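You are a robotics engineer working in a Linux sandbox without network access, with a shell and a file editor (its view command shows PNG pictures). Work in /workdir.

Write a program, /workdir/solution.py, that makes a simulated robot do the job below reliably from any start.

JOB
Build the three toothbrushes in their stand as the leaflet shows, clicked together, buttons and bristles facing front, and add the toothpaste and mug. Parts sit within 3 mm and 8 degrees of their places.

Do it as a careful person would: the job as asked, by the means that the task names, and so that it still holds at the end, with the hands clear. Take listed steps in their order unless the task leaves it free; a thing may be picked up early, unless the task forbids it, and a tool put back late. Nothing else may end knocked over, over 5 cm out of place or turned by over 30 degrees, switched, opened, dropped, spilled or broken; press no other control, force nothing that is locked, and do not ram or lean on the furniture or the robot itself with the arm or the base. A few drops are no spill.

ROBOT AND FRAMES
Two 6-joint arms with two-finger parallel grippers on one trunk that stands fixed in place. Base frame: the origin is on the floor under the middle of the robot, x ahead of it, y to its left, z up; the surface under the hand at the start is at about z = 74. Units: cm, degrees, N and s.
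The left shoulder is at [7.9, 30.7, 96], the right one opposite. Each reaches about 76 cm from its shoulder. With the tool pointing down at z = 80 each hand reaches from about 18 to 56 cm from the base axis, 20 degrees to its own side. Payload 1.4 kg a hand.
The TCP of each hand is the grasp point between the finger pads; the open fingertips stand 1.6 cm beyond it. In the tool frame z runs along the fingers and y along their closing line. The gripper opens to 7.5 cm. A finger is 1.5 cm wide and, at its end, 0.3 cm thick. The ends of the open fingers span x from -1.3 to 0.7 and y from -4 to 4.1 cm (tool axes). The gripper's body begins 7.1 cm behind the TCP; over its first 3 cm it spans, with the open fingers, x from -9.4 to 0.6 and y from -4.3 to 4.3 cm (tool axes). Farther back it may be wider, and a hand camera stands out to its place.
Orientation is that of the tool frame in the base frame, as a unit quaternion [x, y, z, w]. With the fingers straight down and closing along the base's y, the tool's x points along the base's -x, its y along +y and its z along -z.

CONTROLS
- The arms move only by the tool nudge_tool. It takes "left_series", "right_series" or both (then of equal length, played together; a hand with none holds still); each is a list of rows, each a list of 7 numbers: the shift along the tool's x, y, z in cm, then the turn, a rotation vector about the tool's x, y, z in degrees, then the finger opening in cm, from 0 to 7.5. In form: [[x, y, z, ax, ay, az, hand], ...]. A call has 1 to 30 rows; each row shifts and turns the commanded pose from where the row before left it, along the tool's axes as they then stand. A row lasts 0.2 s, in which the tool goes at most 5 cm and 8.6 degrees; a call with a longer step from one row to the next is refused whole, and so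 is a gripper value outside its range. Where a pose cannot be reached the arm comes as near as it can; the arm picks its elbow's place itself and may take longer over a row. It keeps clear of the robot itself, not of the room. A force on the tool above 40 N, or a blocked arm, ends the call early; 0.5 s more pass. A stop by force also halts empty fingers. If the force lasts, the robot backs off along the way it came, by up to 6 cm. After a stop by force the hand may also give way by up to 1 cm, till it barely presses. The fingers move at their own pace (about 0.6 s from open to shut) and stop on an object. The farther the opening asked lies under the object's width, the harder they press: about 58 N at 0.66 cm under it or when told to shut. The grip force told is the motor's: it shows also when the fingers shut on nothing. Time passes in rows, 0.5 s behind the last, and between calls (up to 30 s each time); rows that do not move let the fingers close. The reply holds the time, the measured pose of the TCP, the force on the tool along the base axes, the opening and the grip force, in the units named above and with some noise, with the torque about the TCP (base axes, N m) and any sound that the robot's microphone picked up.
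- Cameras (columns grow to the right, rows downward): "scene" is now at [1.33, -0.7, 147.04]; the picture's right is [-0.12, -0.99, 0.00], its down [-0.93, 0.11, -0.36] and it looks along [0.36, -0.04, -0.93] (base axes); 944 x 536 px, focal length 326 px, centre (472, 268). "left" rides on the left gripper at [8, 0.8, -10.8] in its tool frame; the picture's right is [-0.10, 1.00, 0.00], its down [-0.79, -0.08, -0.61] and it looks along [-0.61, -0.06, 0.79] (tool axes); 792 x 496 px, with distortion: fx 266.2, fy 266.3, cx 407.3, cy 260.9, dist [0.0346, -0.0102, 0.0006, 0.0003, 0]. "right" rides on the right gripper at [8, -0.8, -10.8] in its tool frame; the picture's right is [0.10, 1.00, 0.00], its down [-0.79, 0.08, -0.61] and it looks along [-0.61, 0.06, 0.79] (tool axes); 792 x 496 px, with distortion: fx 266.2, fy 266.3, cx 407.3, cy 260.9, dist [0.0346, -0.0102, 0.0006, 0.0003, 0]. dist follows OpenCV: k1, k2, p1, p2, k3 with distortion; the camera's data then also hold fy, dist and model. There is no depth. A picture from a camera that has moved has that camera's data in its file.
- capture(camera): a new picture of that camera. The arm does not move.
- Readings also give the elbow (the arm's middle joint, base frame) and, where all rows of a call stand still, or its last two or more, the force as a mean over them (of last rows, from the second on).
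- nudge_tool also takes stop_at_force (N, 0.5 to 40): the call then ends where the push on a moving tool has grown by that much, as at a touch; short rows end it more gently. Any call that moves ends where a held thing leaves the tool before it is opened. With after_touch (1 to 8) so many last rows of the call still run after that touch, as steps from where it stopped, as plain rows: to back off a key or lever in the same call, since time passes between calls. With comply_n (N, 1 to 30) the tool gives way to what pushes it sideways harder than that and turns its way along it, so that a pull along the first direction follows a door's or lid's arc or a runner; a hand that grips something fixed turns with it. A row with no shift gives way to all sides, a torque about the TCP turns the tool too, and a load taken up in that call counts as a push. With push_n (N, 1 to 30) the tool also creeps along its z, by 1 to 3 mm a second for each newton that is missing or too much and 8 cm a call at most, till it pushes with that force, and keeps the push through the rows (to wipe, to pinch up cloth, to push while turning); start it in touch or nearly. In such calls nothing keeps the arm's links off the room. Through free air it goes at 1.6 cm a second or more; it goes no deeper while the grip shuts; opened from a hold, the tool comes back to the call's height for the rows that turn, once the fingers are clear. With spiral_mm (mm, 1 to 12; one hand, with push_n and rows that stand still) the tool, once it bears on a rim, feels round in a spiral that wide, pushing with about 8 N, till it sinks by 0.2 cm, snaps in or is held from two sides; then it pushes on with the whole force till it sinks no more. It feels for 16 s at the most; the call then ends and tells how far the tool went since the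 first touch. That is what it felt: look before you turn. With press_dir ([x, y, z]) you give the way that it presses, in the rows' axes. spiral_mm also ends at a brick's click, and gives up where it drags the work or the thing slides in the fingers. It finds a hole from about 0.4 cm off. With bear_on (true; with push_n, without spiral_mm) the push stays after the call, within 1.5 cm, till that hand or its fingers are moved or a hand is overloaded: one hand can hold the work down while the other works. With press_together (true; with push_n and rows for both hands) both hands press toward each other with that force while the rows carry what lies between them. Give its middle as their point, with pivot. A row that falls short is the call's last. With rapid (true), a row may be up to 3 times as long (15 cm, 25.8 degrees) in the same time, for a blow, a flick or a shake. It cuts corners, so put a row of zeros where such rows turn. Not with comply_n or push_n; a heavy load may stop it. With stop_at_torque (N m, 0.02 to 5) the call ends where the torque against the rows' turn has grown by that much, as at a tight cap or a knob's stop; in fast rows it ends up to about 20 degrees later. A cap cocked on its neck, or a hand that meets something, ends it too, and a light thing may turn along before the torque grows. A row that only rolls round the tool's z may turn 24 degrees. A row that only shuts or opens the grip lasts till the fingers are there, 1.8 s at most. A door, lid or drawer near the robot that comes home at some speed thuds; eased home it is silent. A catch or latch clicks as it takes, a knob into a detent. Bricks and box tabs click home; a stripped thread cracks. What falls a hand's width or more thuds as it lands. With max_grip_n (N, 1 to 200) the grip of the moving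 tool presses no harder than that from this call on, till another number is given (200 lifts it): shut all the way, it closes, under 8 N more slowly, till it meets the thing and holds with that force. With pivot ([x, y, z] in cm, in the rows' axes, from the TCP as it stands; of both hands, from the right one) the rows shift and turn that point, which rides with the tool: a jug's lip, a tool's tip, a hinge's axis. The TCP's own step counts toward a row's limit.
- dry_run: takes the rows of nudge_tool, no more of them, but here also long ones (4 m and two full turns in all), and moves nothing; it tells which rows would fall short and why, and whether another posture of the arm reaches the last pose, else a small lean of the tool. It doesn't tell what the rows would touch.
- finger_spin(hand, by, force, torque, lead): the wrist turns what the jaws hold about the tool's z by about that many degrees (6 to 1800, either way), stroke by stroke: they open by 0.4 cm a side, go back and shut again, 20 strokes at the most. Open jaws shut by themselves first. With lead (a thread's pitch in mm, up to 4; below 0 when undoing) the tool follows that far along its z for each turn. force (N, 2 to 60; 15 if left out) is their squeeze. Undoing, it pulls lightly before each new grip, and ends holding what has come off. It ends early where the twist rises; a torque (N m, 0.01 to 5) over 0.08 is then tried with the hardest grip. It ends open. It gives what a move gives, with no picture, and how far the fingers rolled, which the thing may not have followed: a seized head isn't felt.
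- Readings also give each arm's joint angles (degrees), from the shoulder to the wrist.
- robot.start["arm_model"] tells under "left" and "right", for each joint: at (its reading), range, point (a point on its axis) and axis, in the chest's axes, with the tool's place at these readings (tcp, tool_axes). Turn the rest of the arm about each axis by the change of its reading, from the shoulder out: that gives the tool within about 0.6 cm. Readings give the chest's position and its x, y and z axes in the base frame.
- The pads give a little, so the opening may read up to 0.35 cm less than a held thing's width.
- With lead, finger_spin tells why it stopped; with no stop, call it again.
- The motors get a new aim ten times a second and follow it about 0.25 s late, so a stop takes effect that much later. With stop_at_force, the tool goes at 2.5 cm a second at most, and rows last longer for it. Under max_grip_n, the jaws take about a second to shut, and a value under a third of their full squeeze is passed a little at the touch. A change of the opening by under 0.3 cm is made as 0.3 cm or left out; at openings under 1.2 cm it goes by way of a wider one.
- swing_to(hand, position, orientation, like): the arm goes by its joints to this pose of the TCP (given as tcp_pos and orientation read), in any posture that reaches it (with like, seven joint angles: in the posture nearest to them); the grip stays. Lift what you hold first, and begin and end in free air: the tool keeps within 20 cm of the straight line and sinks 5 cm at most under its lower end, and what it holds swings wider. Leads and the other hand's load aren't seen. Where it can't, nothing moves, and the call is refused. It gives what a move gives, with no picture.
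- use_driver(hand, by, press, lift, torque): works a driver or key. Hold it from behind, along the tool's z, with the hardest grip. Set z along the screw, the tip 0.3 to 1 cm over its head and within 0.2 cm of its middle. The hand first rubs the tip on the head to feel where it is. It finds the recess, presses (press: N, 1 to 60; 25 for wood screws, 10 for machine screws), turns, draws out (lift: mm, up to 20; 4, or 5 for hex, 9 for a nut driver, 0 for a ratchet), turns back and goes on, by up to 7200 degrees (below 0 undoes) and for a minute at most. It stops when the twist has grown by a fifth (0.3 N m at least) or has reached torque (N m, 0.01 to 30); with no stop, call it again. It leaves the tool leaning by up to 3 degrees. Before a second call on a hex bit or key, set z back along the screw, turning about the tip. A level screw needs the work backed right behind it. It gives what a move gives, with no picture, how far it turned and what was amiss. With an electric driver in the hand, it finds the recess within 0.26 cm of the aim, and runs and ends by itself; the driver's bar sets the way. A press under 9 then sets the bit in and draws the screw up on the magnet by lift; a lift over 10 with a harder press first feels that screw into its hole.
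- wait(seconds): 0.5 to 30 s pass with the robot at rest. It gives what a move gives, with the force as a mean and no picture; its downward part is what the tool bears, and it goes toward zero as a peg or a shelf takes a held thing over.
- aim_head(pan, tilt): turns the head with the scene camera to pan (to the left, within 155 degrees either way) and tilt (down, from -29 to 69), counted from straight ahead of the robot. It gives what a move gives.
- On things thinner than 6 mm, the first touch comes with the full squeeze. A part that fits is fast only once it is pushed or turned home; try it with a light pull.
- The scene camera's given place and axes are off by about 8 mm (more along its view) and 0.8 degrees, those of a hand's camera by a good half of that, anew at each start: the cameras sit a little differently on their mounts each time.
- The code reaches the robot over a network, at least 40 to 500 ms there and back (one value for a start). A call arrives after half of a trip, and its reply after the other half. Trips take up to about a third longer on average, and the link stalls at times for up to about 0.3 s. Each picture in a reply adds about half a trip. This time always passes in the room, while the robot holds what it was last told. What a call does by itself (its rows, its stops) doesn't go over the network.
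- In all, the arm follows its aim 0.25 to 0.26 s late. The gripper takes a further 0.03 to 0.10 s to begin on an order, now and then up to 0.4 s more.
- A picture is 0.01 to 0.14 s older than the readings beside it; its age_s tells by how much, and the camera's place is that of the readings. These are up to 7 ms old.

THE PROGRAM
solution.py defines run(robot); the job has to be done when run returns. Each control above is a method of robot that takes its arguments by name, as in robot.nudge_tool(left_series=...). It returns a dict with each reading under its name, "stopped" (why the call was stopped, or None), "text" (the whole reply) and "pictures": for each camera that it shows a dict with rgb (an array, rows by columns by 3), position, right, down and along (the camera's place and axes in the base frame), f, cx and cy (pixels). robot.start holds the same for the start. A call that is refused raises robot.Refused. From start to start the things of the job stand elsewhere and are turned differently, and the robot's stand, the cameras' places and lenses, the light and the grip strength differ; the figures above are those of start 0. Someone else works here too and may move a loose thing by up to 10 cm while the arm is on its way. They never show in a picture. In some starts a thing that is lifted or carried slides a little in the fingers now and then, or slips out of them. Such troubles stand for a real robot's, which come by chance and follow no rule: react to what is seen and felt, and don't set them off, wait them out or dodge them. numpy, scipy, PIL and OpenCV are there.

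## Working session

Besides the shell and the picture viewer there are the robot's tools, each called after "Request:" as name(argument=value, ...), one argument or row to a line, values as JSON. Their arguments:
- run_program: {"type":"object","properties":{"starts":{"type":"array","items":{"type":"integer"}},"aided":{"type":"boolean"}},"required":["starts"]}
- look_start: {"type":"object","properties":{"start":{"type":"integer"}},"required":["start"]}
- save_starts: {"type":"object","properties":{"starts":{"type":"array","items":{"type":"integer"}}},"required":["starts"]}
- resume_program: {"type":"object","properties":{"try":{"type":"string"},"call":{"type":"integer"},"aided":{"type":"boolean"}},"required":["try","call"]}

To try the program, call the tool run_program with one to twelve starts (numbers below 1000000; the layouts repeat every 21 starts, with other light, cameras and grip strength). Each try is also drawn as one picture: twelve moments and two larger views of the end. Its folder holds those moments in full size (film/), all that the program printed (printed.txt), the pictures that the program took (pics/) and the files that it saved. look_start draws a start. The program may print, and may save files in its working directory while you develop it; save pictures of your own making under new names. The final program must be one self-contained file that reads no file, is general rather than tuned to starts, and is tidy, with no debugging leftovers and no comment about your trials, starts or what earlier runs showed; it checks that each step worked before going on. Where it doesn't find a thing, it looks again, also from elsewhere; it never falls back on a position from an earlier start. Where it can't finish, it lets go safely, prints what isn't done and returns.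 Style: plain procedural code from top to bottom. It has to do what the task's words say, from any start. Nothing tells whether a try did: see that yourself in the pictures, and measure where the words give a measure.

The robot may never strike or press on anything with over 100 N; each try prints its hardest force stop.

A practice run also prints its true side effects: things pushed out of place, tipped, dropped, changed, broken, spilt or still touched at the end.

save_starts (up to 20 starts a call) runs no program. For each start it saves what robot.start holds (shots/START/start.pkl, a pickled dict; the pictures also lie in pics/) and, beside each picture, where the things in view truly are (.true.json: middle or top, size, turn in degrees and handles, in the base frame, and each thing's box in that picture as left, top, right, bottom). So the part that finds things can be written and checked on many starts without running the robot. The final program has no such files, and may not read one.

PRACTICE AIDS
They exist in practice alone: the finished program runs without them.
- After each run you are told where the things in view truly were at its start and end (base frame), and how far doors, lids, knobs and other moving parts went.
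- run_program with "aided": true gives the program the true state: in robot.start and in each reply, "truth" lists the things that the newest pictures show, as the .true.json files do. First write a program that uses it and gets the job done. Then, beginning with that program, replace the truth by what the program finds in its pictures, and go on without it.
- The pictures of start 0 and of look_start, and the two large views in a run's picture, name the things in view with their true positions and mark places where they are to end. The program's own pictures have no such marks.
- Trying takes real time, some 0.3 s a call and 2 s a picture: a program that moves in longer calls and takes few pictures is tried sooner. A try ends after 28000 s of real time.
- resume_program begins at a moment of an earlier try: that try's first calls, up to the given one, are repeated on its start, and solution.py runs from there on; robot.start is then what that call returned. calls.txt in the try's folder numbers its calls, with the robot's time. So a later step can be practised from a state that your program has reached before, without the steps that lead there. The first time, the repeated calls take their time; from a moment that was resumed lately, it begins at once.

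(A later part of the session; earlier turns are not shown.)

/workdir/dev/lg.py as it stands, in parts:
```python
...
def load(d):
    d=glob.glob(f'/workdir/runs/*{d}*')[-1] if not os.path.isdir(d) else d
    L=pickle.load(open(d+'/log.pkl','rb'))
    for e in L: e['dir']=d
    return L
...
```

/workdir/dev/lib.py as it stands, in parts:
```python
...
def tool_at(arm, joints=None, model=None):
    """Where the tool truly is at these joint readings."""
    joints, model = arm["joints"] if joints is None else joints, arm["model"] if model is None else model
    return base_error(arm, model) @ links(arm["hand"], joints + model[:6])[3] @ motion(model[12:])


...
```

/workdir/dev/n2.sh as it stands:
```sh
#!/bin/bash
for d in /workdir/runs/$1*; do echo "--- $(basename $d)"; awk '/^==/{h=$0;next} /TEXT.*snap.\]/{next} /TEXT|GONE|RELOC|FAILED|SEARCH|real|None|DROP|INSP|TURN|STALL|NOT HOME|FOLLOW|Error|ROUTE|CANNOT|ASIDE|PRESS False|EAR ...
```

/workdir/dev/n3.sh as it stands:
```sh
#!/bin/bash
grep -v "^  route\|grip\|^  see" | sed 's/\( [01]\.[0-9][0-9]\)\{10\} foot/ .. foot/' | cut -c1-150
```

Request:
run_program(
  starts=[88,89,90,91,92,93,94,95,97,100,101,104],
  aided=true,
)

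```text
start 88: the program ran to its end; ended at 1176 s after 441 calls; force stops 0; side effects: none; picture: runs/034_start88/film.png
truly, at the start (base frame, cm): toothbrush stand middle [47.1, -2.4, 75.4], turned 90.0 degrees; battery sleeve middle [24.1, 2.5, 76.4], turned 127.0 degrees; toothbrush battery middle [49.6, 46.2, 76.5], turned 149.0 degrees; battery sleeve middle [55.0, -1.3, 76.4], turned -4.0 degrees; toothbrush battery middle [32.1, -17.0, 76.5], turned 63.0 degrees; battery sleeve middle [30.9, 26.3, 76.4], turned -86.0 degrees; toothbrush battery middle [37.2, 10.9, 76.5], turned 168.0 degrees; toothpaste tube middle [55.9, 33.8, 80.3], turned 47.0 degrees; tooth mug middle [49.6, 22.4, 78.2], turned 54.0 degrees; motor unit middle [55.9, -33.2, 80.0], turned -87.0 degrees; brush head middle [49.1, -40.1, 78.5], turned -87.0 degrees; motor unit middle [56.3, -39.7, 80.0], turned -87.0 degrees; brush head middle [48.3, -27.1, 78.5], turned -87.0 degrees; motor unit middle [55.5, -26.7, 80.0], turned -87.0 degrees; brush head middle [48.7, -33.6, 78.5], turned -87.0 degrees; cell block middle [31.0, 12.0, 74.9], turned -90.0 degrees
truly, at the end (base frame, cm): toothbrush stand middle [47.1, -2.4, 75.4], turned 90.0 degrees; battery sleeve middle [46.8, -15.9, 77.2], turned 45.0 degrees; battery sleeve middle [46.8, -9.6, 77.2], turned -15.0 degrees; battery sleeve middle [46.8, -3.3, 77.2], turned -44.0 degrees; toothpaste tube middle [46.6, 3.0, 81.1], turned -90.0 degrees; tooth mug middle [47.2, 10.1, 79.0], turned -35.0 degrees; motor unit middle [46.8, -15.9, 84.0], turned 92.0 degrees; brush head middle [47.0, -15.9, 91.1], turned 89.0 degrees; motor unit middle [46.8, -9.6, 84.0], turned 91.0 degrees; brush head middle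 [47.0, -9.6, 91.1], turned 89.0 degrees; motor unit middle [46.8, -3.3, 84.0], turned 90.0 degrees; brush head middle [47.0, -3.3, 91.1], turned 93.0 degrees
All parts are in place.

start 89: the program ran to its end; ended at 961 s after 411 calls; force stops 0; side effects: none; picture: runs/034_start89/film.png
truly, at the start (base frame, cm): toothbrush stand middle [49.5, 0.7, 75.4], turned -88.0 degrees; battery sleeve middle [60.0, -1.1, 76.4], turned -179.0 degrees; toothbrush battery middle [30.5, -10.9, 76.5], turned 177.0 degrees; battery sleeve middle [36.1, 27.2, 76.4], turned 102.0 degrees; toothbrush battery middle [41.9, 8.4, 76.5], turned 19.0 degrees; battery sleeve middle [41.5, 12.9, 76.4], turned 28.0 degrees; toothbrush battery middle [52.8, 36.1, 76.5], turned 44.0 degrees; toothpaste tube middle [70.9, 22.1, 80.3], turned -45.0 degrees; tooth mug middle [43.7, 27.0, 78.2], turned 41.0 degrees; motor unit middle [56.3, -38.4, 80.0], turned -103.0 degrees; brush head middle [47.8, -43.1, 78.5], turned -103.0 degrees; motor unit middle [54.8, -44.7, 80.0], turned -103.0 degrees; brush head middle [50.7, -30.4, 78.5], turned -103.0 degrees; motor unit middle [57.8, -32.1, 80.0], turned -103.0 degrees; brush head middle [49.3, -36.8, 78.5], turned -103.0 degrees; cell block middle [36.0, 12.0, 74.9], turned -90.0 degrees
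truly, at the end (base frame, cm): toothbrush stand middle [49.5, 0.7, 75.4], turned -88.0 degrees; battery sleeve middle [49.5, 14.2, 77.2], turned -162.0 degrees; battery sleeve middle [49.6, 7.9, 77.2], turned 78.0 degrees; battery sleeve middle [49.8, 1.5, 77.2], turned -13.0 degrees; toothpaste tube middle [50.2, -4.7, 81.1], turned 94.0 degrees; tooth mug middle [50.0, -11.9, 79.0], turned 6.0 degrees; motor unit middle [49.5, 14.2, 84.0], turned -89.0 degrees; brush head middle [49.3, 14.2, 91.1], turned -88.0 degrees; motor unit middle [49.6, 7.9, 84.0], turned -90.0 degrees; brush head middle [49.4, 7.9, 91.1], turned -88.0 degrees; motor unit middle [49.8, 1.5, 84.0], turned -89.0 degrees; brush head middle [49.6, 1.5, 91.1], turned -88.0 degrees; peg board middle [52.3, -37.5, 75.3], turned -103.0 degrees
All parts are in place.

start 90: the program ran to its end; ended at 1283 s after 510 calls; force stops 2, the hardest at 40 N; side effects: none; picture: runs/034_start90/film.png
truly, at the start (base frame, cm): toothbrush stand middle [62.1, -9.8, 75.4], turned 61.0 degrees; battery sleeve middle [55.7, 11.0, 76.4], turned -35.0 degrees; toothbrush battery middle [47.0, 9.7, 76.5], turned -86.0 degrees; battery sleeve middle [57.5, 18.3, 76.4], turned 62.0 degrees; toothbrush battery middle [37.3, 21.1, 76.5], turned 78.0 degrees; battery sleeve middle [49.2, 25.9, 76.4], turned -33.0 degrees; toothbrush battery middle [45.3, -5.9, 76.5], turned 178.0 degrees; toothpaste tube middle [61.3, 33.9, 80.3], turned -32.0 degrees; tooth mug middle [65.8, 15.8, 78.2], turned -50.0 degrees; motor unit middle [50.7, -38.9, 80.0], turned -56.0 degrees; brush head middle [48.4, -48.4, 78.5], turned -56.0 degrees; motor unit middle [54.4, -44.3, 80.0], turned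 -56.0 degrees; brush head middle [41.1, -37.6, 78.5], turned -56.0 degrees; motor unit middle [47.1, -33.6, 80.0], turned -56.0 degrees; brush head middle [44.8, -43.0, 78.5], turned -56.0 degrees; peg board middle [47.8, -40.9, 75.3], turned -56.0 degrees
truly, at the end (base frame, cm): toothbrush stand middle [62.1, -9.9, 75.4], turned 61.0 degrees; battery sleeve middle [55.2, -21.4, 77.2], turned -44.0 degrees; battery sleeve middle [58.2, -16.0, 77.2], turned 16.0 degrees; battery sleeve middle [60.1, -18.8, 78.1], turned -100.0 degrees; toothbrush battery middle [58.2, -15.9, 77.7], turned 168.0 degrees; toothpaste tube middle [64.3, -5.0, 81.1], turned -118.0 degrees; tooth mug middle [68.2, 1.0, 79.0], turned -62.0 degrees; motor unit middle [55.2, -21.4, 84.0], turned 62.0 degrees; brush head middle [55.4, -21.5, 91.1], turned 62.0 degrees; motor unit middle [74.5, -28.4, 75.2], turned -22.0 degrees; brush head middle [72.1, -35.0, 75.0], turned -21.0 degrees; motor unit middle [53.4, -17.7, 78.0], turned 81.0 degrees; brush head middle [43.0, -19.4, 77.7], turned 32.0 degrees; peg board middle [47.6, -40.8, 75.3], turned -56.0 degrees
Not in place: purple motor, orange motor, purple head, orange head

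start 91: the program ran to its end; ended at 970 s after 429 calls; force stops 0; side effects: none; picture: runs/034_start91/film.png
truly, at the start (base frame, cm): toothbrush stand middle [41.8, -4.5, 75.4], turned -169.0 degrees; battery sleeve middle [52.2, 29.3, 76.4], turned 141.0 degrees; toothbrush battery middle [44.2, 16.9, 76.5], turned -174.0 degrees; battery sleeve middle [61.9, 40.7, 76.4], turned 46.0 degrees; toothbrush battery middle [26.5, 34.2, 76.5], turned 42.0 degrees; battery sleeve middle [46.9, 7.1, 76.4], turned -151.0 degrees; toothbrush battery middle [31.1, 5.5, 76.5], turned -48.0 degrees; toothpaste tube middle [44.8, 48.1, 80.3], turned -6.0 degrees; tooth mug middle [41.4, 23.3, 78.2], turned -11.0 degrees; motor unit middle [36.8, -29.9, 80.0], turned -94.0 degrees; brush head middle [29.1, -35.9, 78.5], turned -94.0 degrees; motor unit middle [36.3, -36.4, 80.0], turned -94.0 degrees; brush head middle [30.1, -22.9, 78.5], turned -94.0 degrees; motor unit middle [37.3, -23.4, 80.0], turned -94.0 degrees; brush head middle [29.6, -29.4, 78.5], turned -94.0 degrees; peg board middle [33.3, -29.7, 75.3], turned -94.0 degrees
truly, at the end (base frame, cm): toothbrush stand middle [41.8, -4.5, 75.4], turned -169.0 degrees; battery sleeve middle [55.1, -2.3, 77.2], turned 116.0 degrees; battery sleeve middle [49.0, -3.5, 77.2], turned 1.0 degrees; battery sleeve middle [42.8, -4.8, 77.2], turned -154.0 degrees; toothpaste tube middle [36.6, -6.0, 81.1], turned 12.0 degrees; tooth mug middle [29.5, -7.0, 79.0], turned -30.0 degrees; motor unit middle [55.1, -2.3, 84.0], turned -168.0 degrees; brush head middle [55.1, -2.1, 91.1], turned -170.0 degrees; motor unit middle [49.0, -3.5, 84.0], turned -169.0 degrees; brush head middle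 [49.0, -3.3, 91.1], turned -168.0 degrees; motor unit middle [42.8, -4.8, 84.0], turned -171.0 degrees; brush head middle [42.8, -4.6, 91.1], turned -167.0 degrees; peg board middle [33.1, -29.7, 75.3], turned -94.0 degrees; cell block middle [26.0, 17.0, 74.9], turned -90.0 degrees
All parts are in place.

start 92: the program ran to its end; ended at 1110 s after 456 calls; force stops 0; side effects: none; picture: runs/034_start92/film.png
truly, at the start (base frame, cm): toothbrush stand middle [50.8, 10.4, 75.4], turned -88.0 degrees; battery sleeve middle [61.4, 19.3, 76.4], turned 151.0 degrees; toothbrush battery middle [51.4, 49.3, 76.5], turned -96.0 degrees; battery sleeve middle [38.8, 8.6, 76.4], turned 1.0 degrees; toothbrush battery middle [68.4, 37.8, 76.5], turned 136.0 degrees; battery sleeve middle [37.1, 43.6, 76.4], turned -119.0 degrees; toothbrush battery middle [61.3, 2.2, 76.5], turned -12.0 degrees; toothpaste tube middle [52.5, 33.2, 80.3], turned -63.0 degrees; tooth mug middle [60.9, 33.7, 78.2], turned -136.0 degrees; motor unit middle [55.0, -18.4, 80.0], turned -53.0 degrees; brush head middle [53.1, -27.9, 78.5], turned -53.0 degrees; motor unit middle [58.8, -23.6, 80.0], turned -53.0 degrees; brush head middle [45.3, -17.5, 78.5], turned -53.0 degrees; motor unit middle [51.1, -13.2, 80.0], turned -53.0 degrees; brush head middle [49.2, -22.7, 78.5], turned -53.0 degrees; cell block middle [41.0, 22.0, 74.9], turned -90.0 degrees
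truly, at the end (base frame, cm): toothbrush stand middle [50.8, 10.4, 75.4], turned -88.0 degrees; battery sleeve middle [50.6, 23.9, 77.2], turned 155.0 degrees; battery sleeve middle [50.9, 17.5, 77.2], turned 16.0 degrees; battery sleeve middle [51.2, 11.3, 77.2], turned -164.0 degrees; toothpaste tube middle [51.5, 5.0, 81.1], turned 91.0 degrees; tooth mug middle [51.3, -2.2, 79.0], turned -112.0 degrees; motor unit middle [50.6, 23.9, 84.0], turned -86.0 degrees; brush head middle [50.4, 23.9, 91.1], turned -87.0 degrees; motor unit middle [50.9, 17.5, 84.0], turned -88.0 degrees; brush head middle [50.7, 17.5, 91.1], turned -87.0 degrees; motor unit middle [51.2, 11.3, 84.0], turned -87.0 degrees; brush head middle [51.0, 11.3, 91.1], turned -88.0 degrees
All parts are in place.

start 93: the program ran to its end; ended at 1164 s after 454 calls; force stops 0; side effects: none; picture: runs/034_start93/film.png
truly, at the start (base frame, cm): toothbrush stand middle [45.1, 0.9, 75.4], turned -130.0 degrees; battery sleeve middle [56.2, 31.2, 76.4], turned -5.0 degrees; toothbrush battery middle [34.0, 32.9, 76.5], turned -90.0 degrees; battery sleeve middle [42.3, 21.9, 76.4], turned -18.0 degrees; toothbrush battery middle [29.3, 28.1, 76.5], turned -125.0 degrees; battery sleeve middle [39.8, 27.7, 76.4], turned 148.0 degrees; toothbrush battery middle [27.0, -9.4, 76.5], turned 161.0 degrees; toothpaste tube middle [39.8, 37.6, 80.3], turned -112.0 degrees; tooth mug middle [49.8, 31.1, 78.2], turned -160.0 degrees; motor unit middle [33.4, -31.6, 80.0], turned -99.0 degrees; brush head middle [25.3, -36.9, 78.5], turned -99.0 degrees; motor unit middle [32.4, -38.0, 80.0], turned -99.0 degrees; brush head middle [27.3, -24.1, 78.5], turned -99.0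 degrees; motor unit middle [34.4, -25.2, 80.0], turned -99.0 degrees; brush head middle [26.3, -30.5, 78.5], turned -99.0 degrees; peg board middle [29.9, -31.1, 75.3], turned -99.0 degrees
truly, at the end (base frame, cm): toothbrush stand middle [45.1, 0.9, 75.4], turned -130.0 degrees; battery sleeve middle [54.1, 10.9, 77.2], turned 5.0 degrees; battery sleeve middle [50.1, 6.2, 77.2], turned -55.0 degrees; battery sleeve middle [46.0, 1.3, 77.2], turned 98.0 degrees; toothpaste tube middle [41.9, -3.5, 81.1], turned -130.0 degrees; tooth mug middle [37.0, -8.7, 79.0], turned 101.0 degrees; motor unit middle [54.1, 10.9, 84.0], turned -130.0 degrees; brush head middle [53.9, 11.0, 91.1], turned -131.0 degrees; motor unit middle [50.1, 6.2, 84.0], turned -131.0 degrees; brush head middle [49.9, 6.3, 91.1], turned -129.0 degrees; motor unit middle [46.0, 1.3, 84.0], turned -130.0 degrees; brush head middle [45.8, 1.4, 91.1], turned -130.0 degrees; peg board middle [29.7, -30.9, 75.3], turned -99.0 degrees; cell block middle [26.0, 17.0, 74.9], turned -90.0 degrees
All parts are in place.

start 94: the program ran to its end; ended at 1046 s after 410 calls; force stops 0; side effects: none; picture: runs/034_start94/film.png
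truly, at the start (base frame, cm): toothbrush stand middle [51.0, 0.0, 75.4], turned -90.0 degrees; battery sleeve middle [45.1, 36.6, 76.4], turned -176.0 degrees; toothbrush battery middle [63.3, -5.5, 76.5], turned 88.0 degrees; battery sleeve middle [49.1, 43.2, 76.4], turned -28.0 degrees; toothbrush battery middle [42.8, 6.9, 76.5], turned 102.0 degrees; battery sleeve middle [51.0, 26.5, 76.4], turned -73.0 degrees; toothbrush battery middle [60.4, -22.0, 76.5], turned 151.0 degrees; toothpaste tube middle [66.1, 30.1, 80.3], turned 174.0 degrees; tooth mug middle [62.7, 10.0, 78.2], turned 12.0 degrees; motor unit middle [49.1, -35.8, 80.0], turned -72.0 degrees; brush head middle [44.3, -44.2, 78.5], turned -72.0 degrees; motor unit middle [51.2, -42.0, 80.0], turned -72.0 degrees; brush head middle [40.3, -31.9, 78.5], turned -72.0 degrees; motor unit middle [47.1, -29.7, 80.0], turned -72.0 degrees; brush head middle [42.3, -38.1, 78.5], turned -72.0 degrees; peg board middle [45.8, -36.9, 75.3], turned -72.0 degrees
truly, at the end (base frame, cm): toothbrush stand middle [51.0, 0.0, 75.4], turned -90.0 degrees; battery sleeve middle [51.3, 13.4, 77.2], turned 163.0 degrees; battery sleeve middle [51.4, 7.2, 77.2], turned -75.0 degrees; battery sleeve middle [51.4, 0.9, 77.2], turned -102.0 degrees; toothpaste tube middle [51.4, -5.4, 81.1], turned -90.0 degrees; tooth mug middle [51.0, -12.6, 79.0], turned 25.0 degrees; motor unit middle [51.3, 13.4, 84.0], turned -94.0 degrees; brush head middle [51.1, 13.4, 91.1], turned -90.0 degrees; motor unit middle [51.4, 7.2, 84.0], turned -91.0 degrees; brush head middle [51.2, 7.2, 91.1], turned -91.0 degrees; motor unit middle [51.4, 0.9, 84.0], turned -92.0 degrees; brush head middle [51.2, 0.9, 91.1], turned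 -90.0 degrees; peg board middle [45.6, -36.8, 75.3], turned -72.0 degrees
All parts are in place.

start 95: the program ran to its end; ended at 1161 s after 454 calls; force stops 0; side effects: none; picture: runs/034_start95/film.png
truly, at the start (base frame, cm): toothbrush stand middle [47.2, 3.9, 75.4], turned 102.0 degrees; battery sleeve middle [63.7, 32.5, 76.4], turned -146.0 degrees; toothbrush battery middle [72.4, 22.8, 76.5], turned 143.0 degrees; battery sleeve middle [36.3, 35.1, 76.4], turned -165.0 degrees; toothbrush battery middle [68.9, 18.8, 76.5], turned 74.0 degrees; battery sleeve middle [40.1, 44.2, 76.4], turned 48.0 degrees; toothbrush battery middle [35.9, 13.5, 76.5], turned 129.0 degrees; toothpaste tube middle [42.9, 29.9, 80.3], turned -2.0 degrees; tooth mug middle [53.9, 26.5, 78.2], turned 174.0 degrees; motor unit middle [49.8, -31.0, 80.0], turned -99.0 degrees; brush head middle [41.7, -36.4, 78.5], turned -99.0 degrees; motor unit middle [48.9, -37.4, 80.0], turned -99.0 degrees; brush head middle [43.7, -23.5, 78.5], turned -99.0 degrees; motor unit middle [50.8, -24.6, 80.0], turned -99.0 degrees; brush head middle [42.7, -29.9, 78.5], turned -99.0 degrees; cell block middle [31.0, 12.0, 74.9], turned -90.0 degrees
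truly, at the end (base frame, cm): toothbrush stand middle [46.2, 3.6, 75.4], turned 103.0 degrees; battery sleeve middle [48.7, -9.6, 77.2], turned 156.0 degrees; battery sleeve middle [47.4, -3.5, 77.2], turned 117.0 degrees; battery sleeve middle [45.9, 2.7, 77.2], turned -2.0 degrees; toothpaste tube middle [44.6, 8.8, 81.1], turned -75.0 degrees; tooth mug middle [43.3, 15.8, 79.0], turned 98.0 degrees; motor unit middle [48.7, -9.6, 84.0], turned 101.0 degrees; brush head middle [48.9, -9.6, 91.1], turned 102.0 degrees; motor unit middle [47.4, -3.5, 84.0], turned 103.0 degrees; brush head middle [47.6, -3.5, 91.1], turned 103.0 degrees; motor unit middle [45.9, 2.7, 84.0], turned 102.0 degrees; brush head middle [46.1, 2.7, 91.1], turned 103.0 degrees
All parts are in place.

start 97: the program ran to its end; ended at 1218 s after 474 calls; force stops 1, the hardest at 45 N; side effects: none; picture: runs/034_start97/film.png
truly, at the start (base frame, cm): toothbrush stand middle [39.5, -0.4, 75.4], turned 180.0 degrees; battery sleeve middle [42.7, 51.6, 76.4], turned 164.0 degrees; toothbrush battery middle [30.0, 34.8, 76.5], turned -133.0 degrees; battery sleeve middle [65.2, 28.6, 76.4], turned -75.0 degrees; toothbrush battery middle [21.7, 6.8, 76.5], turned 47.0 degrees; battery sleeve middle [47.9, 44.6, 76.4], turned -8.0 degrees; toothbrush battery middle [34.6, 42.0, 76.5], turned -81.0 degrees; toothpaste tube middle [41.0, 20.1, 80.3], turned -12.0 degrees; tooth mug middle [47.8, 37.3, 78.2], turned 75.0 degrees; motor unit middle [50.4, -24.6, 80.0], turned -105.0 degrees; brush head middle [41.8, -29.0, 78.5], turned -105.0 degrees; motor unit middle [48.8, -30.9, 80.0], turned -105.0 degrees; brush head middle [45.2, -16.5, 78.5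], turned -105.0 degrees; motor unit middle [52.1, -18.3, 80.0], turned -105.0 degrees; brush head middle [43.5, -22.8, 78.5], turned -105.0 degrees; cell block middle [26.0, 22.0, 74.9], turned -90.0 degrees
truly, at the end (base frame, cm): toothbrush stand middle [39.6, -0.5, 75.4], turned 179.0 degrees; battery sleeve middle [53.1, -1.1, 77.2], turned 105.0 degrees; battery sleeve middle [46.8, -1.0, 77.2], turned -107.0 degrees; battery sleeve middle [40.5, -1.0, 77.2], turned -106.0 degrees; toothpaste tube middle [34.2, -0.9, 81.1], turned -1.0 degrees; tooth mug middle [27.0, -0.4, 79.0], turned 43.0 degrees; motor unit middle [53.1, -1.1, 84.0], turned -179.0 degrees; brush head middle [53.1, -0.9, 91.1], turned -179.0 degrees; motor unit middle [46.8, -1.0, 84.0], turned 177.0 degrees; brush head middle [46.8, -0.8, 91.1], turned 179.0 degrees; motor unit middle [40.5, -1.0, 84.0], turned 178.0 degrees; brush head middle [40.5, -0.8, 91.1], turned 179.0 degrees; cell block middle [26.0, 22.0, 74.9], turned -90.0 degrees
All parts are in place.

start 100: the program ran to its end; ended at 1055 s after 436 calls; force stops 0; side effects: none; picture: runs/034_start100/film.png
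truly, at the start (base frame, cm): toothbrush stand middle [40.4, 6.8, 75.4], turned -87.0 degrees; battery sleeve middle [20.9, 21.4, 76.4], turned 87.0 degrees; toothbrush battery middle [30.8, -3.7, 76.5], turned 136.0 degrees; battery sleeve middle [27.1, 5.5, 76.4], turned 61.0 degrees; toothbrush battery middle [55.4, 11.2, 76.5], turned -107.0 degrees; battery sleeve middle [31.8, 42.6, 76.4], turned -32.0 degrees; toothbrush battery middle [37.5, 36.3, 76.5], turned -129.0 degrees; tooth mug middle [52.3, 22.8, 78.2], turned -131.0 degrees; motor unit middle [50.5, -23.9, 80.0], turned -108.0 degrees; brush head middle [41.6, -27.8, 78.5], turned -108.0 degrees; motor unit middle [48.4, -30.0, 80.0], turned -108.0 degrees; brush head middle [45.6, -15.4, 78.5], turned -108.0 degrees; motor unit middle [52.5, -17.7, 80.0], turned -108.0 degrees; brush head middle [43.6, -21.6, 78.5], turned -108.0 degrees; cell block middle [26.0, 22.0, 74.9], turned -90.0 degrees; leaflet middle [68.2, 10.1, 87.3], turned -92.0 degrees
truly, at the end (base frame, cm): toothbrush stand middle [40.4, 6.8, 75.4], turned -87.0 degrees; battery sleeve middle [40.0, 20.4, 77.2], turned 19.0 degrees; battery sleeve middle [40.4, 14.0, 77.2], turned 109.0 degrees; battery sleeve middle [40.8, 7.8, 77.2], turned -102.0 degrees; toothpaste tube middle [68.3, 44.8, 75.3], turned -59.0 degrees; tooth mug middle [41.1, -5.7, 79.0], turned -132.0 degrees; motor unit middle [40.0, 20.4, 84.0], turned -86.0 degrees; brush head middle [39.8, 20.4, 91.1], turned -87.0 degrees; motor unit middle [40.4, 14.0, 84.0], turned -87.0 degrees; brush head middle [40.2, 14.0, 91.1], turned -84.0 degrees; motor unit middle [40.8, 7.8, 84.0], turned -87.0 degrees; brush head middle [40.6, 7.8, 91.1], turned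 -89.0 degrees; cell block middle [26.0, 22.0, 74.9], turned -90.0 degrees
Not in place: tube

start 101: the program ran to its end; ended at 1334 s after 534 calls; force stops 0; side effects: none; picture: runs/034_start101/film.png
truly, at the start (base frame, cm): toothbrush stand middle [61.7, -4.0, 75.4], turned 68.0 degrees; battery sleeve middle [47.4, 12.8, 76.4], turned 46.0 degrees; toothbrush battery middle [56.2, 26.4, 76.5], turned -52.0 degrees; battery sleeve middle [41.3, 36.2, 76.4], turned -100.0 degrees; toothbrush battery middle [37.9, 25.1, 76.5], turned -61.0 degrees; battery sleeve middle [47.9, 18.4, 76.4], turned -171.0 degrees; toothbrush battery middle [48.3, 4.6, 76.5], turned -177.0 degrees; toothpaste tube middle [59.6, 37.4, 80.3], turned 101.0 degrees; tooth mug middle [66.4, 24.7, 78.2], turned 52.0 degrees; motor unit middle [48.3, -36.6, 80.0], turned -112.0 degrees; brush head middle [39.2, -40.0, 78.5], turned -112.0 degrees; motor unit middle [45.9, -42.7, 80.0], turned -112.0 degrees; brush head middle [44.0, -28.0, 78.5], turned -112.0 degrees; motor unit middle [50.7, -30.6, 80.0], turned -112.0 degrees; brush head middle [41.6, -34.0, 78.5], turned -112.0 degrees; peg board middle [45.0, -35.4, 75.3], turned -112.0 degrees
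truly, at the end (base frame, cm): toothbrush stand middle [61.6, -4.0, 75.4], turned 68.0 degrees; battery sleeve middle [56.2, -16.4, 77.2], turned 21.0 degrees; battery sleeve middle [58.6, -10.6, 77.2], turned -99.0 degrees; battery sleeve middle [61.0, -4.7, 77.2], turned 172.0 degrees; toothpaste tube middle [63.3, 1.1, 81.1], turned 68.0 degrees; tooth mug middle [66.4, 7.5, 79.0], turned 30.0 degrees; motor unit middle [56.2, -16.4, 84.0], turned 69.0 degrees; brush head middle [56.4, -16.4, 91.1], turned 67.0 degrees; motor unit middle [58.6, -10.6, 84.0], turned 68.0 degrees; brush head middle [58.8, -10.6, 91.1], turned 67.0 degrees; motor unit middle [61.0, -4.7, 84.0], turned 67.0 degrees; brush head middle [61.1, -4.8, 91.1], turned 68.0 degrees; peg board middle [45.2, -35.4, 75.3], turned -112.0 degrees
All parts are in place.

start 104: the program ran to its end; ended at 896 s after 394 calls; force stops 1, the hardest at 43 N; side effects: none; picture: runs/034_start104/film.png
truly, at the start (base frame, cm): toothbrush stand middle [49.9, -6.4, 75.4], turned -94.0 degrees; battery sleeve middle [66.0, 10.4, 76.4], turned 70.0 degrees; toothbrush battery middle [30.0, 0.4, 76.5], turned -66.0 degrees; battery sleeve middle [75.7, 28.2, 76.4], turned -4.0 degrees; toothbrush battery middle [40.1, -13.7, 76.5], turned -87.0 degrees; battery sleeve middle [46.5, 36.6, 76.4], turned 22.0 degrees; toothbrush battery middle [31.2, -21.5, 76.5], turned 33.0 degrees; toothpaste tube middle [62.9, 4.6, 80.3], turned 2.0 degrees; tooth mug middle [52.3, 19.1, 78.2], turned -167.0 degrees; motor unit middle [53.1, -38.3, 80.0], turned -113.0 degrees; brush head middle [44.0, -41.4, 78.5], turned -113.0 degrees; motor unit middle [50.6, -44.3, 80.0],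 turned -113.0 degrees; brush head middle [49.1, -29.5, 78.5], turned -113.0 degrees; motor unit middle [55.7, -32.3, 80.0], turned -113.0 degrees; brush head middle [46.5, -35.5, 78.5], turned -113.0 degrees; peg board middle [49.9, -36.9, 75.3], turned -113.0 degrees
truly, at the end (base frame, cm): toothbrush stand middle [49.8, -6.4, 75.4], turned -93.0 degrees; battery sleeve middle [51.0, 7.0, 77.2], turned 132.0 degrees; toothbrush battery middle [51.0, 7.0, 77.7], turned -49.0 degrees; battery sleeve middle [50.6, 0.8, 77.2], turned -51.0 degrees; toothbrush battery middle [50.3, -5.6, 77.7], turned -98.0 degrees; battery sleeve middle [50.3, -5.5, 77.2], turned -18.0 degrees; toothbrush battery middle [50.6, 0.8, 77.7], turned 63.0 degrees; toothpaste tube middle [49.9, -11.9, 81.1], turned 86.0 degrees; tooth mug middle [49.1, -18.9, 79.0], turned -180.0 degrees; motor unit middle [51.0, 7.0, 84.0], turned -96.0 degrees; brush head middle [50.8, 7.0, 91.1], turned -93.0 degrees; motor unit middle [50.6, 0.8, 84.0], turned -98.0 degrees; brush head middle [50.4, 0.9, 91.1], turned -102.0 degrees; motor unit middle [50.3, -5.5, 84.0], turned -95.0 degrees; brush head middle [50.1, -5.5, 91.1], turned -90.0 degrees; peg board middle [49.5, -36.9, 75.3], turned -113.0 degrees
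All parts are in place.
```

```bash
cd /workdir/dev; sed -i 's|/TEXT.\*snap.\\]/{next}|/TEXT.*snap.\\]/{next} /TEXT.*arm was blocked/{next} /^real/{next} /TURN.*doubt [12]/{next}|' n2.sh; ./n2.sh 034 150 16 | grep -v "^real"
```

```text
--- 034_start100
== sleeve.t left head -7 pitch 0 cost 2.8   call 35
  RELOCATE 37 sleeve.t True [20.61 21.52 76.4 ] tilt 0 to -9 |true [ 0.13 -0.13  0.  ] z74.0 t0
  TAKE FAILED width 4.19
  STALL sleeve.t 1
  INSPECT 46 sleeve.t True [20.6  21.55 76.4 ] tilt 0 to 0 |true [ 0.14 -0.17  0.  ] z74.0 t0
== sleeve.t right head 135 pitch 54 cost 4.2   call 91
  GONE 115 motor.t
== head.p left head -18 pitch 37 cost 1.0   call 298
  ROUTE 308 3.5 top 20.3 gaps [0.26 0.26 1.7 ]
== tube.b left head 11 pitch 20 cost 7.4  relay [26.  6.] tilt 0 call 345
   # 353 TEXT ['stopped in row 7 (left hand): the held thing left the tool; the commanded pose is now the measured one']
  LOAD GONE 354 0.0
  TAKE FAILED width 0.0
  STALL tube.b 1
  SEARCH tube.b
  RELOCATE 359 tube.b True [63.16 41.96 80.3 ] tilt 0 to -62 |true [ 4.68  3.48 -5.  ] z72.5 t95 y35
--- 034_start101
  INSPECT 39 mug.y True [65.71 25.45 78.25] tilt 0 to 0 |true [-0.   -0.25 -0.05] z74.0 t0
== head.p right head 105 pitch 37 cost 2.5   call 306
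   # 317 TEXT ['stopped in row 7 (right hand): the held thing left the tool; the commanded pose is now the measured one']
  ROUTE 318 6 top 20.5 gaps [5.07 0.69 1.7 ]
  LOAD GONE 321 0.0
  SEARCH head.p
  RELOCATE 325 head.p True [ 44.94 -15.1   74.7 ] tilt 90 to -98 |true [ 0.01  0.12 -0.  ] z73.6 t93 y178
  INSPECT 330 head.p True [ 44.74 -15.11  74.7 ] tilt 92 to -99 |true [0.21 0.14 0.  ] z73.6 t93 y-0
--- 034_start104
== battery.o right head 30 pitch 20 cost 0.0   call 144
  EARLY tube.b
== head.p right head -24 pitch 37 cost 1.0   call 288
   # 308 TEXT ['heard: snap', 'stopped in row 6 (right hand): the force on the tool passed its limit at 43 N (the readings are from after the stop); t
== tube.b right head -15 pitch 30 cost 0.9   call 335
  GONE 346 head.o
--- 034_start88
  INSPECT 41 sleeve.p True [55.04  0.25 76.4 ] tilt 0 to 0 |true [-0.03  0.01  0.  ] z74.0 t0
== sleeve.t right head 85 pitch 20 cost 0.1   call 65
  GONE 76 head.t
  GONE 76 head.o
== head.o right head 3 pitch 20 cost 6.7  relay [ 32. -18.] tilt 0 call 353
  ROUTE 361 3.5 top 6.3 gaps [0.2 0.2 1.6]
--- 034_start89
  INSPECT 39 sleeve.o True [41.24 12.08 76.4 ] tilt 0 to 0 |true [ 0.2  -0.05  0.  ] z74.0 t0
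--- 034_start90
  INSPECT 39 mug.y True [67.12 16.78 78.25] tilt 0 to 0 |true [ 0.11 -0.17 -0.05] z74.0 t0
== sleeve.o left head -27 pitch 50 cost 2.4   call 84
  GONE 92 mug.y
  GONE 94 mug.y
  RELOCATE 94 mug.y True [73.71 19.83 76.8 ] tilt 90 to 18 |true [-1.26 -0.65  1.4 ] z74.0 t0
  INSPECT 112 mug.y True [72.35 19.59 78.25] tilt 0 to 0 |true [ 0.09 -0.4  -0.05] z74.0 t0
== head.o right head 33 pitch 20 cost 9.6  relay [ 44. -24.] tilt 0 call 335
  ROUTE 344 3.5 top 8.1 gaps [0.27 0.27 1.6 ]
== head.o left head -90 pitch 54 cost 3.3   call 352
   # 371 TEXT ['stopped in row 11 (left hand): the force on the tool passed its limit at 40 N (the readings are from after the stop); the commanded po
   # 377 TEXT ['stopped in row 8 (left hand): the force on the tool passed its limit at 40 N (the readings are from after the stop); the commanded pos
  seat 0.42 0.45 None
  FOLLOW STAND [0.2  0.26 0.   0.   0.   0.27]
  PUT ASIDE
  ROUTE 395 6 top 19.3 gaps [0.02 0.02 1.6 ]
  ROUTE 397 9 top 19.3 gaps [0.24 0.24 1.6 ]
--- 034_start91
== mug.y left head -13 pitch 20 cost 0.2   call 392
  RELOCATE 394 mug.y True [35.47 22.47 76.8 ] tilt 90 to -178 |true [-0.4   1.39  1.4 ] z74.0 t0
  TAKE FAILED width 7.28
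  STALL mug.y 1
  INSPECT 401 mug.y True [35.14 23.89 78.25] tilt 0 to 0 |true [-0.08 -0.03 -0.05] z74.0 t0
--- 034_start92
  SEARCH battery.t
  RELOCATE 36 battery.t False None 
  RELOCATE 38 battery.t False None 
  RELOCATE 41 battery.t True [68.12 38.21 76.45] tilt 0 to 119 |true [-0.21 -0.03  0.05] z74.0 t0
  INSPECT 48 battery.t True [68.17 37.88 76.45] tilt 0 to 0 |true [-0.25  0.3   0.05] z74.0 t0
== head.p right head 38 pitch 20 cost 5.6  relay [ 38. -12.] tilt 0 call 319
  ROUTE 328 3.5 top 6.6 gaps [0.24 0.24 1.6 ]
--- 034_start93
  INSPECT 39 mug.y True [48.64 32.27 78.25] tilt 0 to 0 |true [ 0.28 -0.07 -0.05] z74.0 t0
--- 034_start94
--- 034_start95
== head.p right head -8 pitch 10 cost 7.1  relay [ 38. -18.] tilt 0 call 309
  ROUTE 318 3.5 top 6.4 gaps [0.17 0.17 1.6 ]
== head.p right head -60 pitch 30 cost 0.9   call 327
  GONE 336 head.t
== mug.y left head 0 pitch 20 cost 0.2   call 428
  seat 0.26 None
  FOLLOW STAND [-0.17  1.04  0.    0.    0.    1.06]
--- 034_start97
  INSPECT 40 mug.y True [47.77 37.25 78.25] tilt 0 to 0 |true [ 0.31 -0.11 -0.05] z74.0 t0
== head.t left head -60 pitch 50 cost 3.3   call 282
   # 303 TEXT ['stopped in row 6 (left hand): the force on the tool passed its limit at 45 N (the readings are from after the stop); the commanded pos
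  PRESS False calls 5 foot [ 1.42 -2.42  8.33]
  PUT ASIDE
  STALL head.t 1
== head.p left head -15 pitch 44 cost 2.1   call 348
  ROUTE 362 3.5 top 20.4 gaps [0.16 0.16 1.7 ]
```

```bash
cd /workdir/runs; awk '/^== head.o left/{f=1} f' 034_start90/notes.txt | ../dev/n3.sh | head -48; grep "^== head\|^== motor" 034_start90/notes.txt | head -8
```

```text
== head.o left head -90 pitch 54 cost 3.3   call 352
  load 364 w 1.12 1.00 foot [0.   0.05 0.  ] rot [ 0.77 -0.06 -0.01] |true [-0.15  0.04 -0.33] z76.0 t1 y-0
  load 368 w 1.12 0.97 foot [-0.   -0.01 -0.01] rot [-0.25 -0.02  0.  ] |true [-0.43  0.17 -0.4 ] z90.3 t0 y-1
  seat 0.70 0.87 base [ 0.61 -0.34] foot [-0.06  0.67  1.13]
  load 370 w 1.12 0.98 foot [-0.    0.    0.01] rot [ 0.06  0.   -0.  ] |true [-0.85  0.57 -0.51] z89.2 t1 y-1
  seat 0.24 0.70 base [ 0.65 -0.58] foot [0.29 0.34 0.23]
   # 371 TEXT ['stopped in row 11 (left hand): the force on the tool passed its limit at 40 N (the readings are from after the stop); the commanded po
  load 374 w 1.12 0.98 foot [-0.    0.   -0.01] rot [ 0.09  0.02 -0.  ] |true [-0.81  0.4  -0.37] z92.1 t0 y-1
  seat 0.00 0.77 base [ 0.65 -0.35] foot [0.36 0.88 2.86]
  load 376 w 1.12 0.97 foot [-0.  0.  0.] rot [0.01 0.01 0.  ] |true [-0.94  0.68 -0.89] z89.2 t0 y-1
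  seat 0.46 0.72 base [ 0.97 -0.63] foot [0.04 0.17 0.25]
   # 377 TEXT ['stopped in row 8 (left hand): the force on the tool passed its limit at 40 N (the readings are from after the stop); the commanded pos
  load 380 w 1.12 0.87 .. foot [0.   0.01 0.  ] rot [ 0.12  0.01 -0.02] |true [-0.2   0.01  1.45] z87.3 t7 y-1
  seat 0.42 0.45 None
  FOLLOW STAND [0.2  0.26 0.   0.   0.   0.27]
  seat 0.89 0.59 base [-0.14 -0.05] foot [ 0.82  2.33 -1.56]
  load 382 w 1.12 0.97 foot [-0.   -0.02 -0.  ] rot [-0.18  0.02 -0.  ] |true [-0.3   0.36 -0.24] z89.2 t0 y-1
  seat 0.78 0.81 base [ 0.54 -0.48] foot [-0.1  -0.03  0.03]
  SINK 384 1.5 aim [ 0.22 -0.15 -0.81] from [ 0.15 -0.26  0.17] end [ 0.61 -0.11 -0.08] 
  SINK 386 1.5 aim [-0.21 -0.16 -0.81] from [-0.76 -0.07 -0.38] end [-0.2  -0.12 -0.61] 
  SINK 388 1.5 aim [ 0.42  0.04 -0.81] from [-0.01  0.09 -0.44] end [ 0.65 -0.05 -0.65] 
  SINK 390 1.5 aim [ 0.42 -0.34 -0.81] from [ 0.15 -0.28 -0.45] end [ 0.74 -0.32 -0.62] 
  SINK 392 1.5 aim [-0.09 -0.15 -0.81] from [-0.32 -0.1  -0.08] end [ 0.12 -0.25 -0.65] 
  PUT ASIDE
   # 394 TEXT ['stopped in row 24 (left hand): the arm was blocked; the commanded pose is now the measured one']
  ROUTE 395 6 top 19.3 gaps [0.02 0.02 1.6 ]
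   # 396 TEXT ['stopped in row 25 (left hand): the arm was blocked; the commanded pose is now the measured one']
  ROUTE 397 9 top 19.3 gaps [0.24 0.24 1.6 ]
   # 398 TEXT ['stopped in row 22 (left hand): the arm was blocked; the commanded pose is now the measured one']
  ROUTE 399 3.5 top 19.2 gaps [0.22 0.22 1.6 ]
   # 400 TEXT ['heard: pop', 'stopped in row 27 (left hand): the arm was blocked; the commanded pose is now the measured one']
  ROUTE 401 6 top 18.3 gaps [0.45 0.45 1.6 ]
   # 402 TEXT ['stopped in row 23 (left hand): the arm was blocked; the commanded pose is now the measured one']
  ROUTE 403 9 top 18.5 gaps [0.68 0.68 1.6 ]
  load 405 w 1.12 1.00 foot [0.02 0.   0.02] rot [-0.09 -0.18  0.  ] |true [ 0.04  0.29 -0.17] z75.9 t1 y2
  SINK 407 short [ 0.15 -0.19  0.24]
  END False placed False
  STALL head.o 1
  GONE 410 motor.o
  GONE 410 head.p
  GONE 412 motor.o
  RELOCATE 412 motor.o True [ 59.21 -17.69  75.25] tilt 90 to 160 |true [-4.6   1.21  2.75] z76.2 t91 y-169
  GONE 412 head.p
  RELOCATE 412 head.p True [ 75.16 -30.96  74.7 ] tilt 90 to 76 |true [-1.85 -2.81  0.3 ] z73.9 t90 y173
  INSPECT 417 motor.o True [ 60.29 -13.55  76.87] tilt 99 to 138 |true [-5.68 -2.93  1.13] z76.2 t91 y-149
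  GONE 418 motor.p
  GONE 420 motor.p
  RELOCATE 420 motor.p True [ 78.1  -23.02  75.25] tilt 90 to 65 |true [-2.39 -4.14 -0.05] z73.4 t91 y-177
== motor.o right head -86 pitch 37 cost 1.5   call 181
== motor.p right head -85 pitch 30 cost 1.6   call 205
== motor.t right head -70 pitch 20 cost 0.4   call 231
== head.t right head 34 pitch 20 cost 7.8  relay [ 44. -24.] tilt 0 call 255
== head.p right head 34 pitch 10 cost 9.3  relay [ 44. -18.] tilt 0 call 271
== head.t right head -75 pitch 30 cost 1.1   call 288
== head.p right head -60 pitch 44 cost 2.6   call 312
== head.o right head 33 pitch 20 cost 9.6  relay [ 44. -24.] tilt 0 call 335
```

View /workdir/runs/034_start90/film.png

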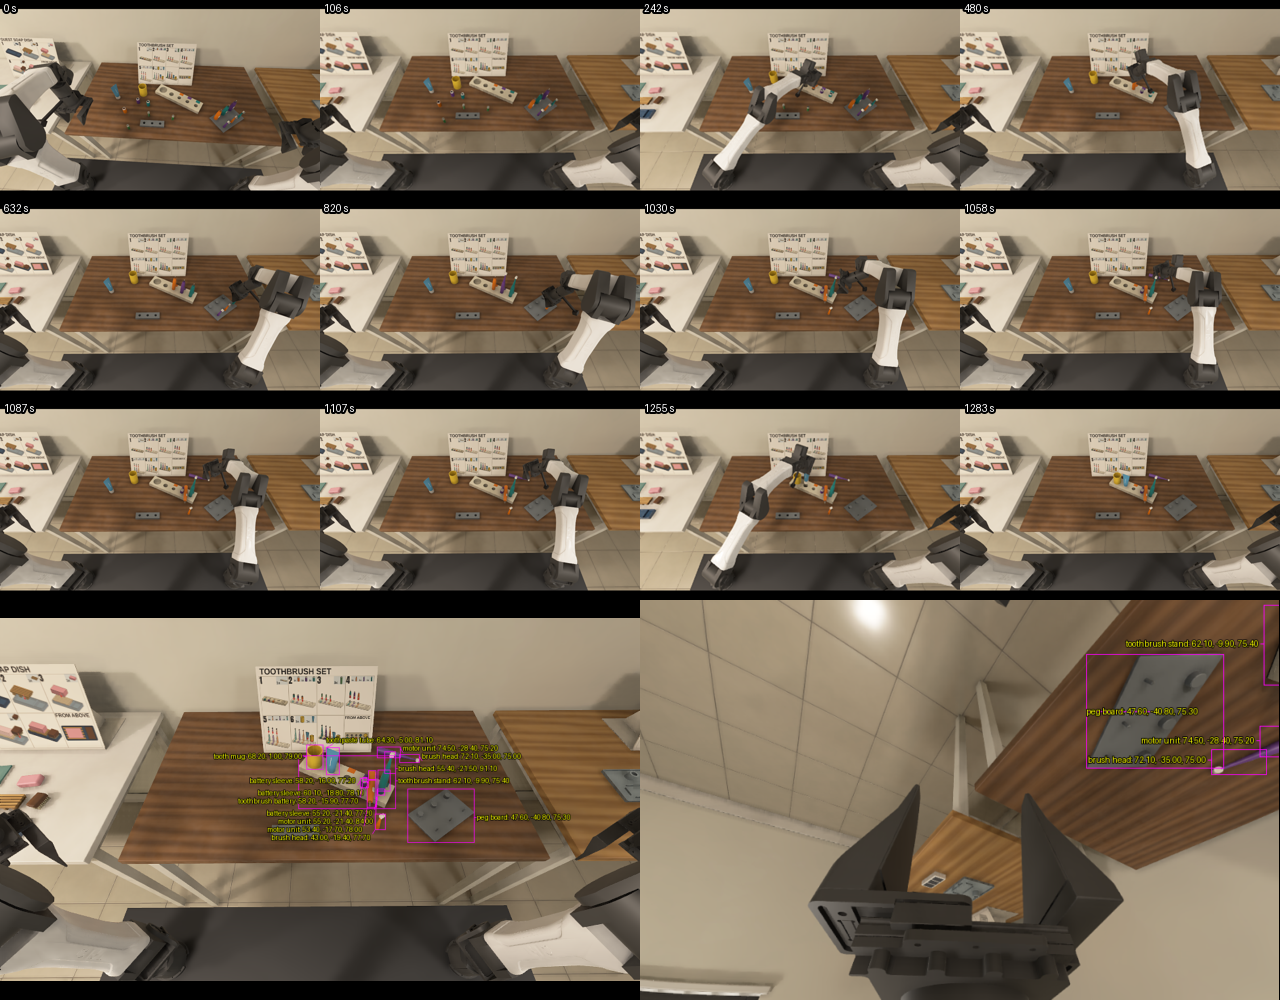

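```bash
cd /workdir/dev; cat > t71.py <<'E'
from lg import *
np.set_printoptions(precision=1,suppress=True,linewidth=200)
L=load(sys.argv[1])
for e in L:
    if int(sys.argv[2])<=e['n']<=int(sys.argv[3]):
        a=e['arm'];print(e['n'],e['where'][:7],'read',e['read'],'cam',a['joints'][1:4],'aim',a['aim'][1:4],'lag',a['lag'][1:4],'tool',tool_at(a)[:3,3])
print(a['model'])
E
python3 t71.py 034_start90 360 406; sed -n 368,404p ../runs/034_start90/calls.txt | awk '{printf "%s:%s:%s ",$1,$2,substr($4,1,5)}'; python3 - <<'E'
from lg import *
import collections
for d in sorted(glob.glob('/workdir/runs/029*')+glob.glob('/workdir/runs/034*')):
    L=load(d);q=[(round(e['read'][2]),e['where'][:4],e['load'][0] if e['load'] else '') for e in L if e['read'][2]<32]
    if q: print(d[-8:],sorted(q)[:5])
E
```

```text
361 reach_f read [-50.3  69.5  53.5   6.9 -32.  -20.2] cam [69.7 52.7  7.5] aim [69.3 54.6  5.9] lag [-0.2  1.  -0.8] tool [ 44.2 -23.5  77.9]
364 take read [-50.4  67.1  52.8  10.6 -32.  -20.1] cam [67.6 51.7 11.4] aim [66.1 53.7 10. ] lag [-0.2  1.  -0.8] tool [ 44.1 -23.4  80. ]
368 line_up read [-37.8  62.   31.3  30.2   5.6  11.2] cam [62.9 29.2 31.3] aim [61.6 31.3 30. ] lag [-0.3 -0.  -0.2] tool [62.1 -9.3 94.5]
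370 line_up read [-37.7  65.   27.5  31.2   6.   11.6] cam [66.4 24.5 32.9] aim [65.3 25.1 31.9] lag [-0.  -1.2  0.3] tool [62.6 -9.4 93.5]
374 line_up read [-37.6  68.3  16.8  40.2   6.5  12.3] cam [68.5 13.8 41.4] aim [70.  12.4 42.8] lag [0. 0. 0.] tool [62.2 -8.9 96.3]
376 line_up read [-37.7  65.7  24.8  30.8   5.8  11.5] cam [67.3 22.7 32.7] aim [67.4 21.5 34.2] lag [ 0.8 -1.7  1.7] tool [62.9 -9.7 93.9]
380 line_up read [-37.3  66.9  26.7  38.9   5.8  11.1] cam [68.  24.4 40.4] aim [65.7 27.3 38.1] lag [0. 0. 0.] tool [60.7 -7.6 89.9]
382 line_up read [-37.8  61.5  35.8  25.2   6.1  11.4] cam [62.2 34.2 26.2] aim [61.7 36.5 26.3] lag [0.1 0.7 1.1] tool [62.4 -9.5 93.2]
405 set_dow read [-52.2  50.5  89.  -16.2  -7.4   1.5] cam [ 50.6  88.5 -15.7] aim [ 50.5  89.  -16.5] lag [-0.   0.  -0.3] tool [ 43.6 -17.5  79.8]
[ 0.3  0.2  0.2  2.8  1.3 -5.6  2.3  0.1  0.2  0.3  0.3  0.   0.3 -0.1 -0.   0.6  0.   0.1]
368:877.7:captu 369:881.2:nudge 370:881.4:captu 371:884.5:nudge 372:888.6:nudge 373:889.5:swing 374:889.7:captu 375:893.4:nudge 376:893.6:captu 377:896.1:nudge 378:900.0:nudge 379:901.0:swing 380:901.2:captu 381:906.2:nudge 382:906.4:captu 383:910.1:nudge 384:914.1:nudge 385:917.6:nudge 386:921.1:nudge 387:924.6:nudge 388:928.1:nudge 389:931.6:nudge 390:935.1:nudge 391:938.6:nudge 392:942.3:nudge 393:946.2:nudge 394:952.4:nudge 395:953.3:swing 396:959.6:nudge 397:960.5:swing 398:966.2:nudge 399:967.2:swing 400:973.9:nudge 401:974.8:swing 402:980.6:nudge 403:981.5:swing 404:987.0:nudge _start82 [(32, 'take', 'mug')]
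_start84 [(30, 'take', 'battery'), (31, 'reac', '')]
_start86 [(23, 'line', 'sleeve'), (28, 'line', 'sleeve')]
start101 [(26, 'take', 'sleeve'), (29, 'line', 'battery'), (30, 'line', 'battery'), (31, 'reac', '')]
start104 [(27, 'reac', ''), (27, 'take', 'sleeve')]
_start90 [(17, 'line', 'head'), (25, 'line', 'head'), (25, 'line', 'tube'), (27, 'line', 'head'), (28, 'line', 'head')]
_start94 [(32, 'line', 'head')]
_start95 [(23, 'take', 'battery'), (29, 'reac', '')]
_start97 [(16, 'line', 'head'), (26, 'line', 'head'), (28, 'line', 'head'), (29, 'line', 'head'), (31, 'line', 'head')]
```

```bash
cd /workdir/dev; awk '/^== head.p/{f=1;print;next} /^==/{f=0} f' ../runs/034_start104/notes.txt | ./n3.sh; cat > t77.py <<'E'
from lg import *
# t77.py run x y : truth history of things near a place
L=load(sys.argv[1]);xy=np.array(sys.argv[2:4],float);S=pickle.load(open(L[0]['dir']+'/scenes.pkl','rb'));last={}
for e in sorted(L+S,key=lambda e:e['n']):
    for t in e['truth'] or []:
        if norm(np.array(t['centre'][:2])-xy)<float(sys.argv[4]) and (len(sys.argv)<6 or sys.argv[5] in t['name']):
            s=(t['centre'],t['yaw'],t['tilt'])
            if last.get(t['name'])!=s: print(e['n'],e.get('where','scene'),t['name'],*s);last[t['name']]=s
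E
python3 t77.py 034_start104 50.6 .8 1.2 | tail -12; python3 t77.py 034_start95 47 3.9 2 stand
```

```text
== head.p right head -24 pitch 37 cost 1.0   call 288
  board 0.85 [-0.08  0.03 -0.02]
  load 296 w 1.05 1.00 foot [ 0.   -0.04  0.01] rot [-0.56 -0.03  0.01] |true [-0.62  0.26 -0.06] z77.3 t1 y0
  load 299 w 1.05 0.97 foot [-0.05  0.09 -0.07] rot [1.44 0.23 0.01] |true [ 0.13  0.01 -0.21] z91.1 t8 y-1
  seat 1.00 0.88 base [ 0.07 -0.03] foot [-0.06 -0.06  1.92]
  load 301 w 1.05 0.97 foot [-0.02  0.    0.  ] rot [0.18 0.16 0.  ] |true [ 0.22 -0.09 -0.1 ] z90.0 t9 y-2
  seat 0.98 0.83 base [0.01 0.07] foot [-0.09 -0.12  0.88]
  SINK 303 1.5 aim [-0.06  0.03 -0.1 ] from [-0.15 -0.07  0.67] end [-0.03  0.07 -0.42] 
  SINK 304 1.5 aim [-0.06  0.03 -0.72] from [-0.03  0.07 -0.42] end [ 0.26  0.25 -0.39] 
   # 307 TEXT ['stopped in row 7 (right hand): the arm was blocked; the commanded pose is now the measured one']
   # 308 TEXT ['heard: snap', 'stopped in row 6 (right hand): the force on the tool passed its limit at 43 N (the readings are from after the stop); t
  PRESS True calls 4 foot [-0.24  1.22 13.35]
  END True placed True
229 line_up motor unit [50.6, 0.7, 86.7] -95.0 1
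231 line_up motor unit [50.9, 0.7, 85.9] -95.0 1
240 scene battery sleeve [50.7, 0.7, 77.2] -48.0 0
240 scene toothbrush battery [50.7, 0.7, 77.7] 65.0 0
240 scene motor unit [50.7, 0.7, 84.0] -94.0 0
299 line_up brush head [50.8, 0.7, 94.9] -94.0 8
301 line_up brush head [50.8, 0.8, 93.9] -95.0 9
312 scene battery sleeve [50.6, 0.8, 77.2] -51.0 0
312 scene toothbrush battery [50.6, 0.8, 77.7] 63.0 0
312 scene motor unit [50.6, 0.8, 84.0] -98.0 0
312 scene brush head [50.4, 0.8, 91.1] -102.0 0
324 line_up brush head [50.4, 0.9, 91.1] -102.0 0
4 scene toothbrush stand [47.2, 3.9, 75.4] 102.0 0
134 line_up toothbrush stand [46.2, 3.6, 75.4] 103.0 0
```

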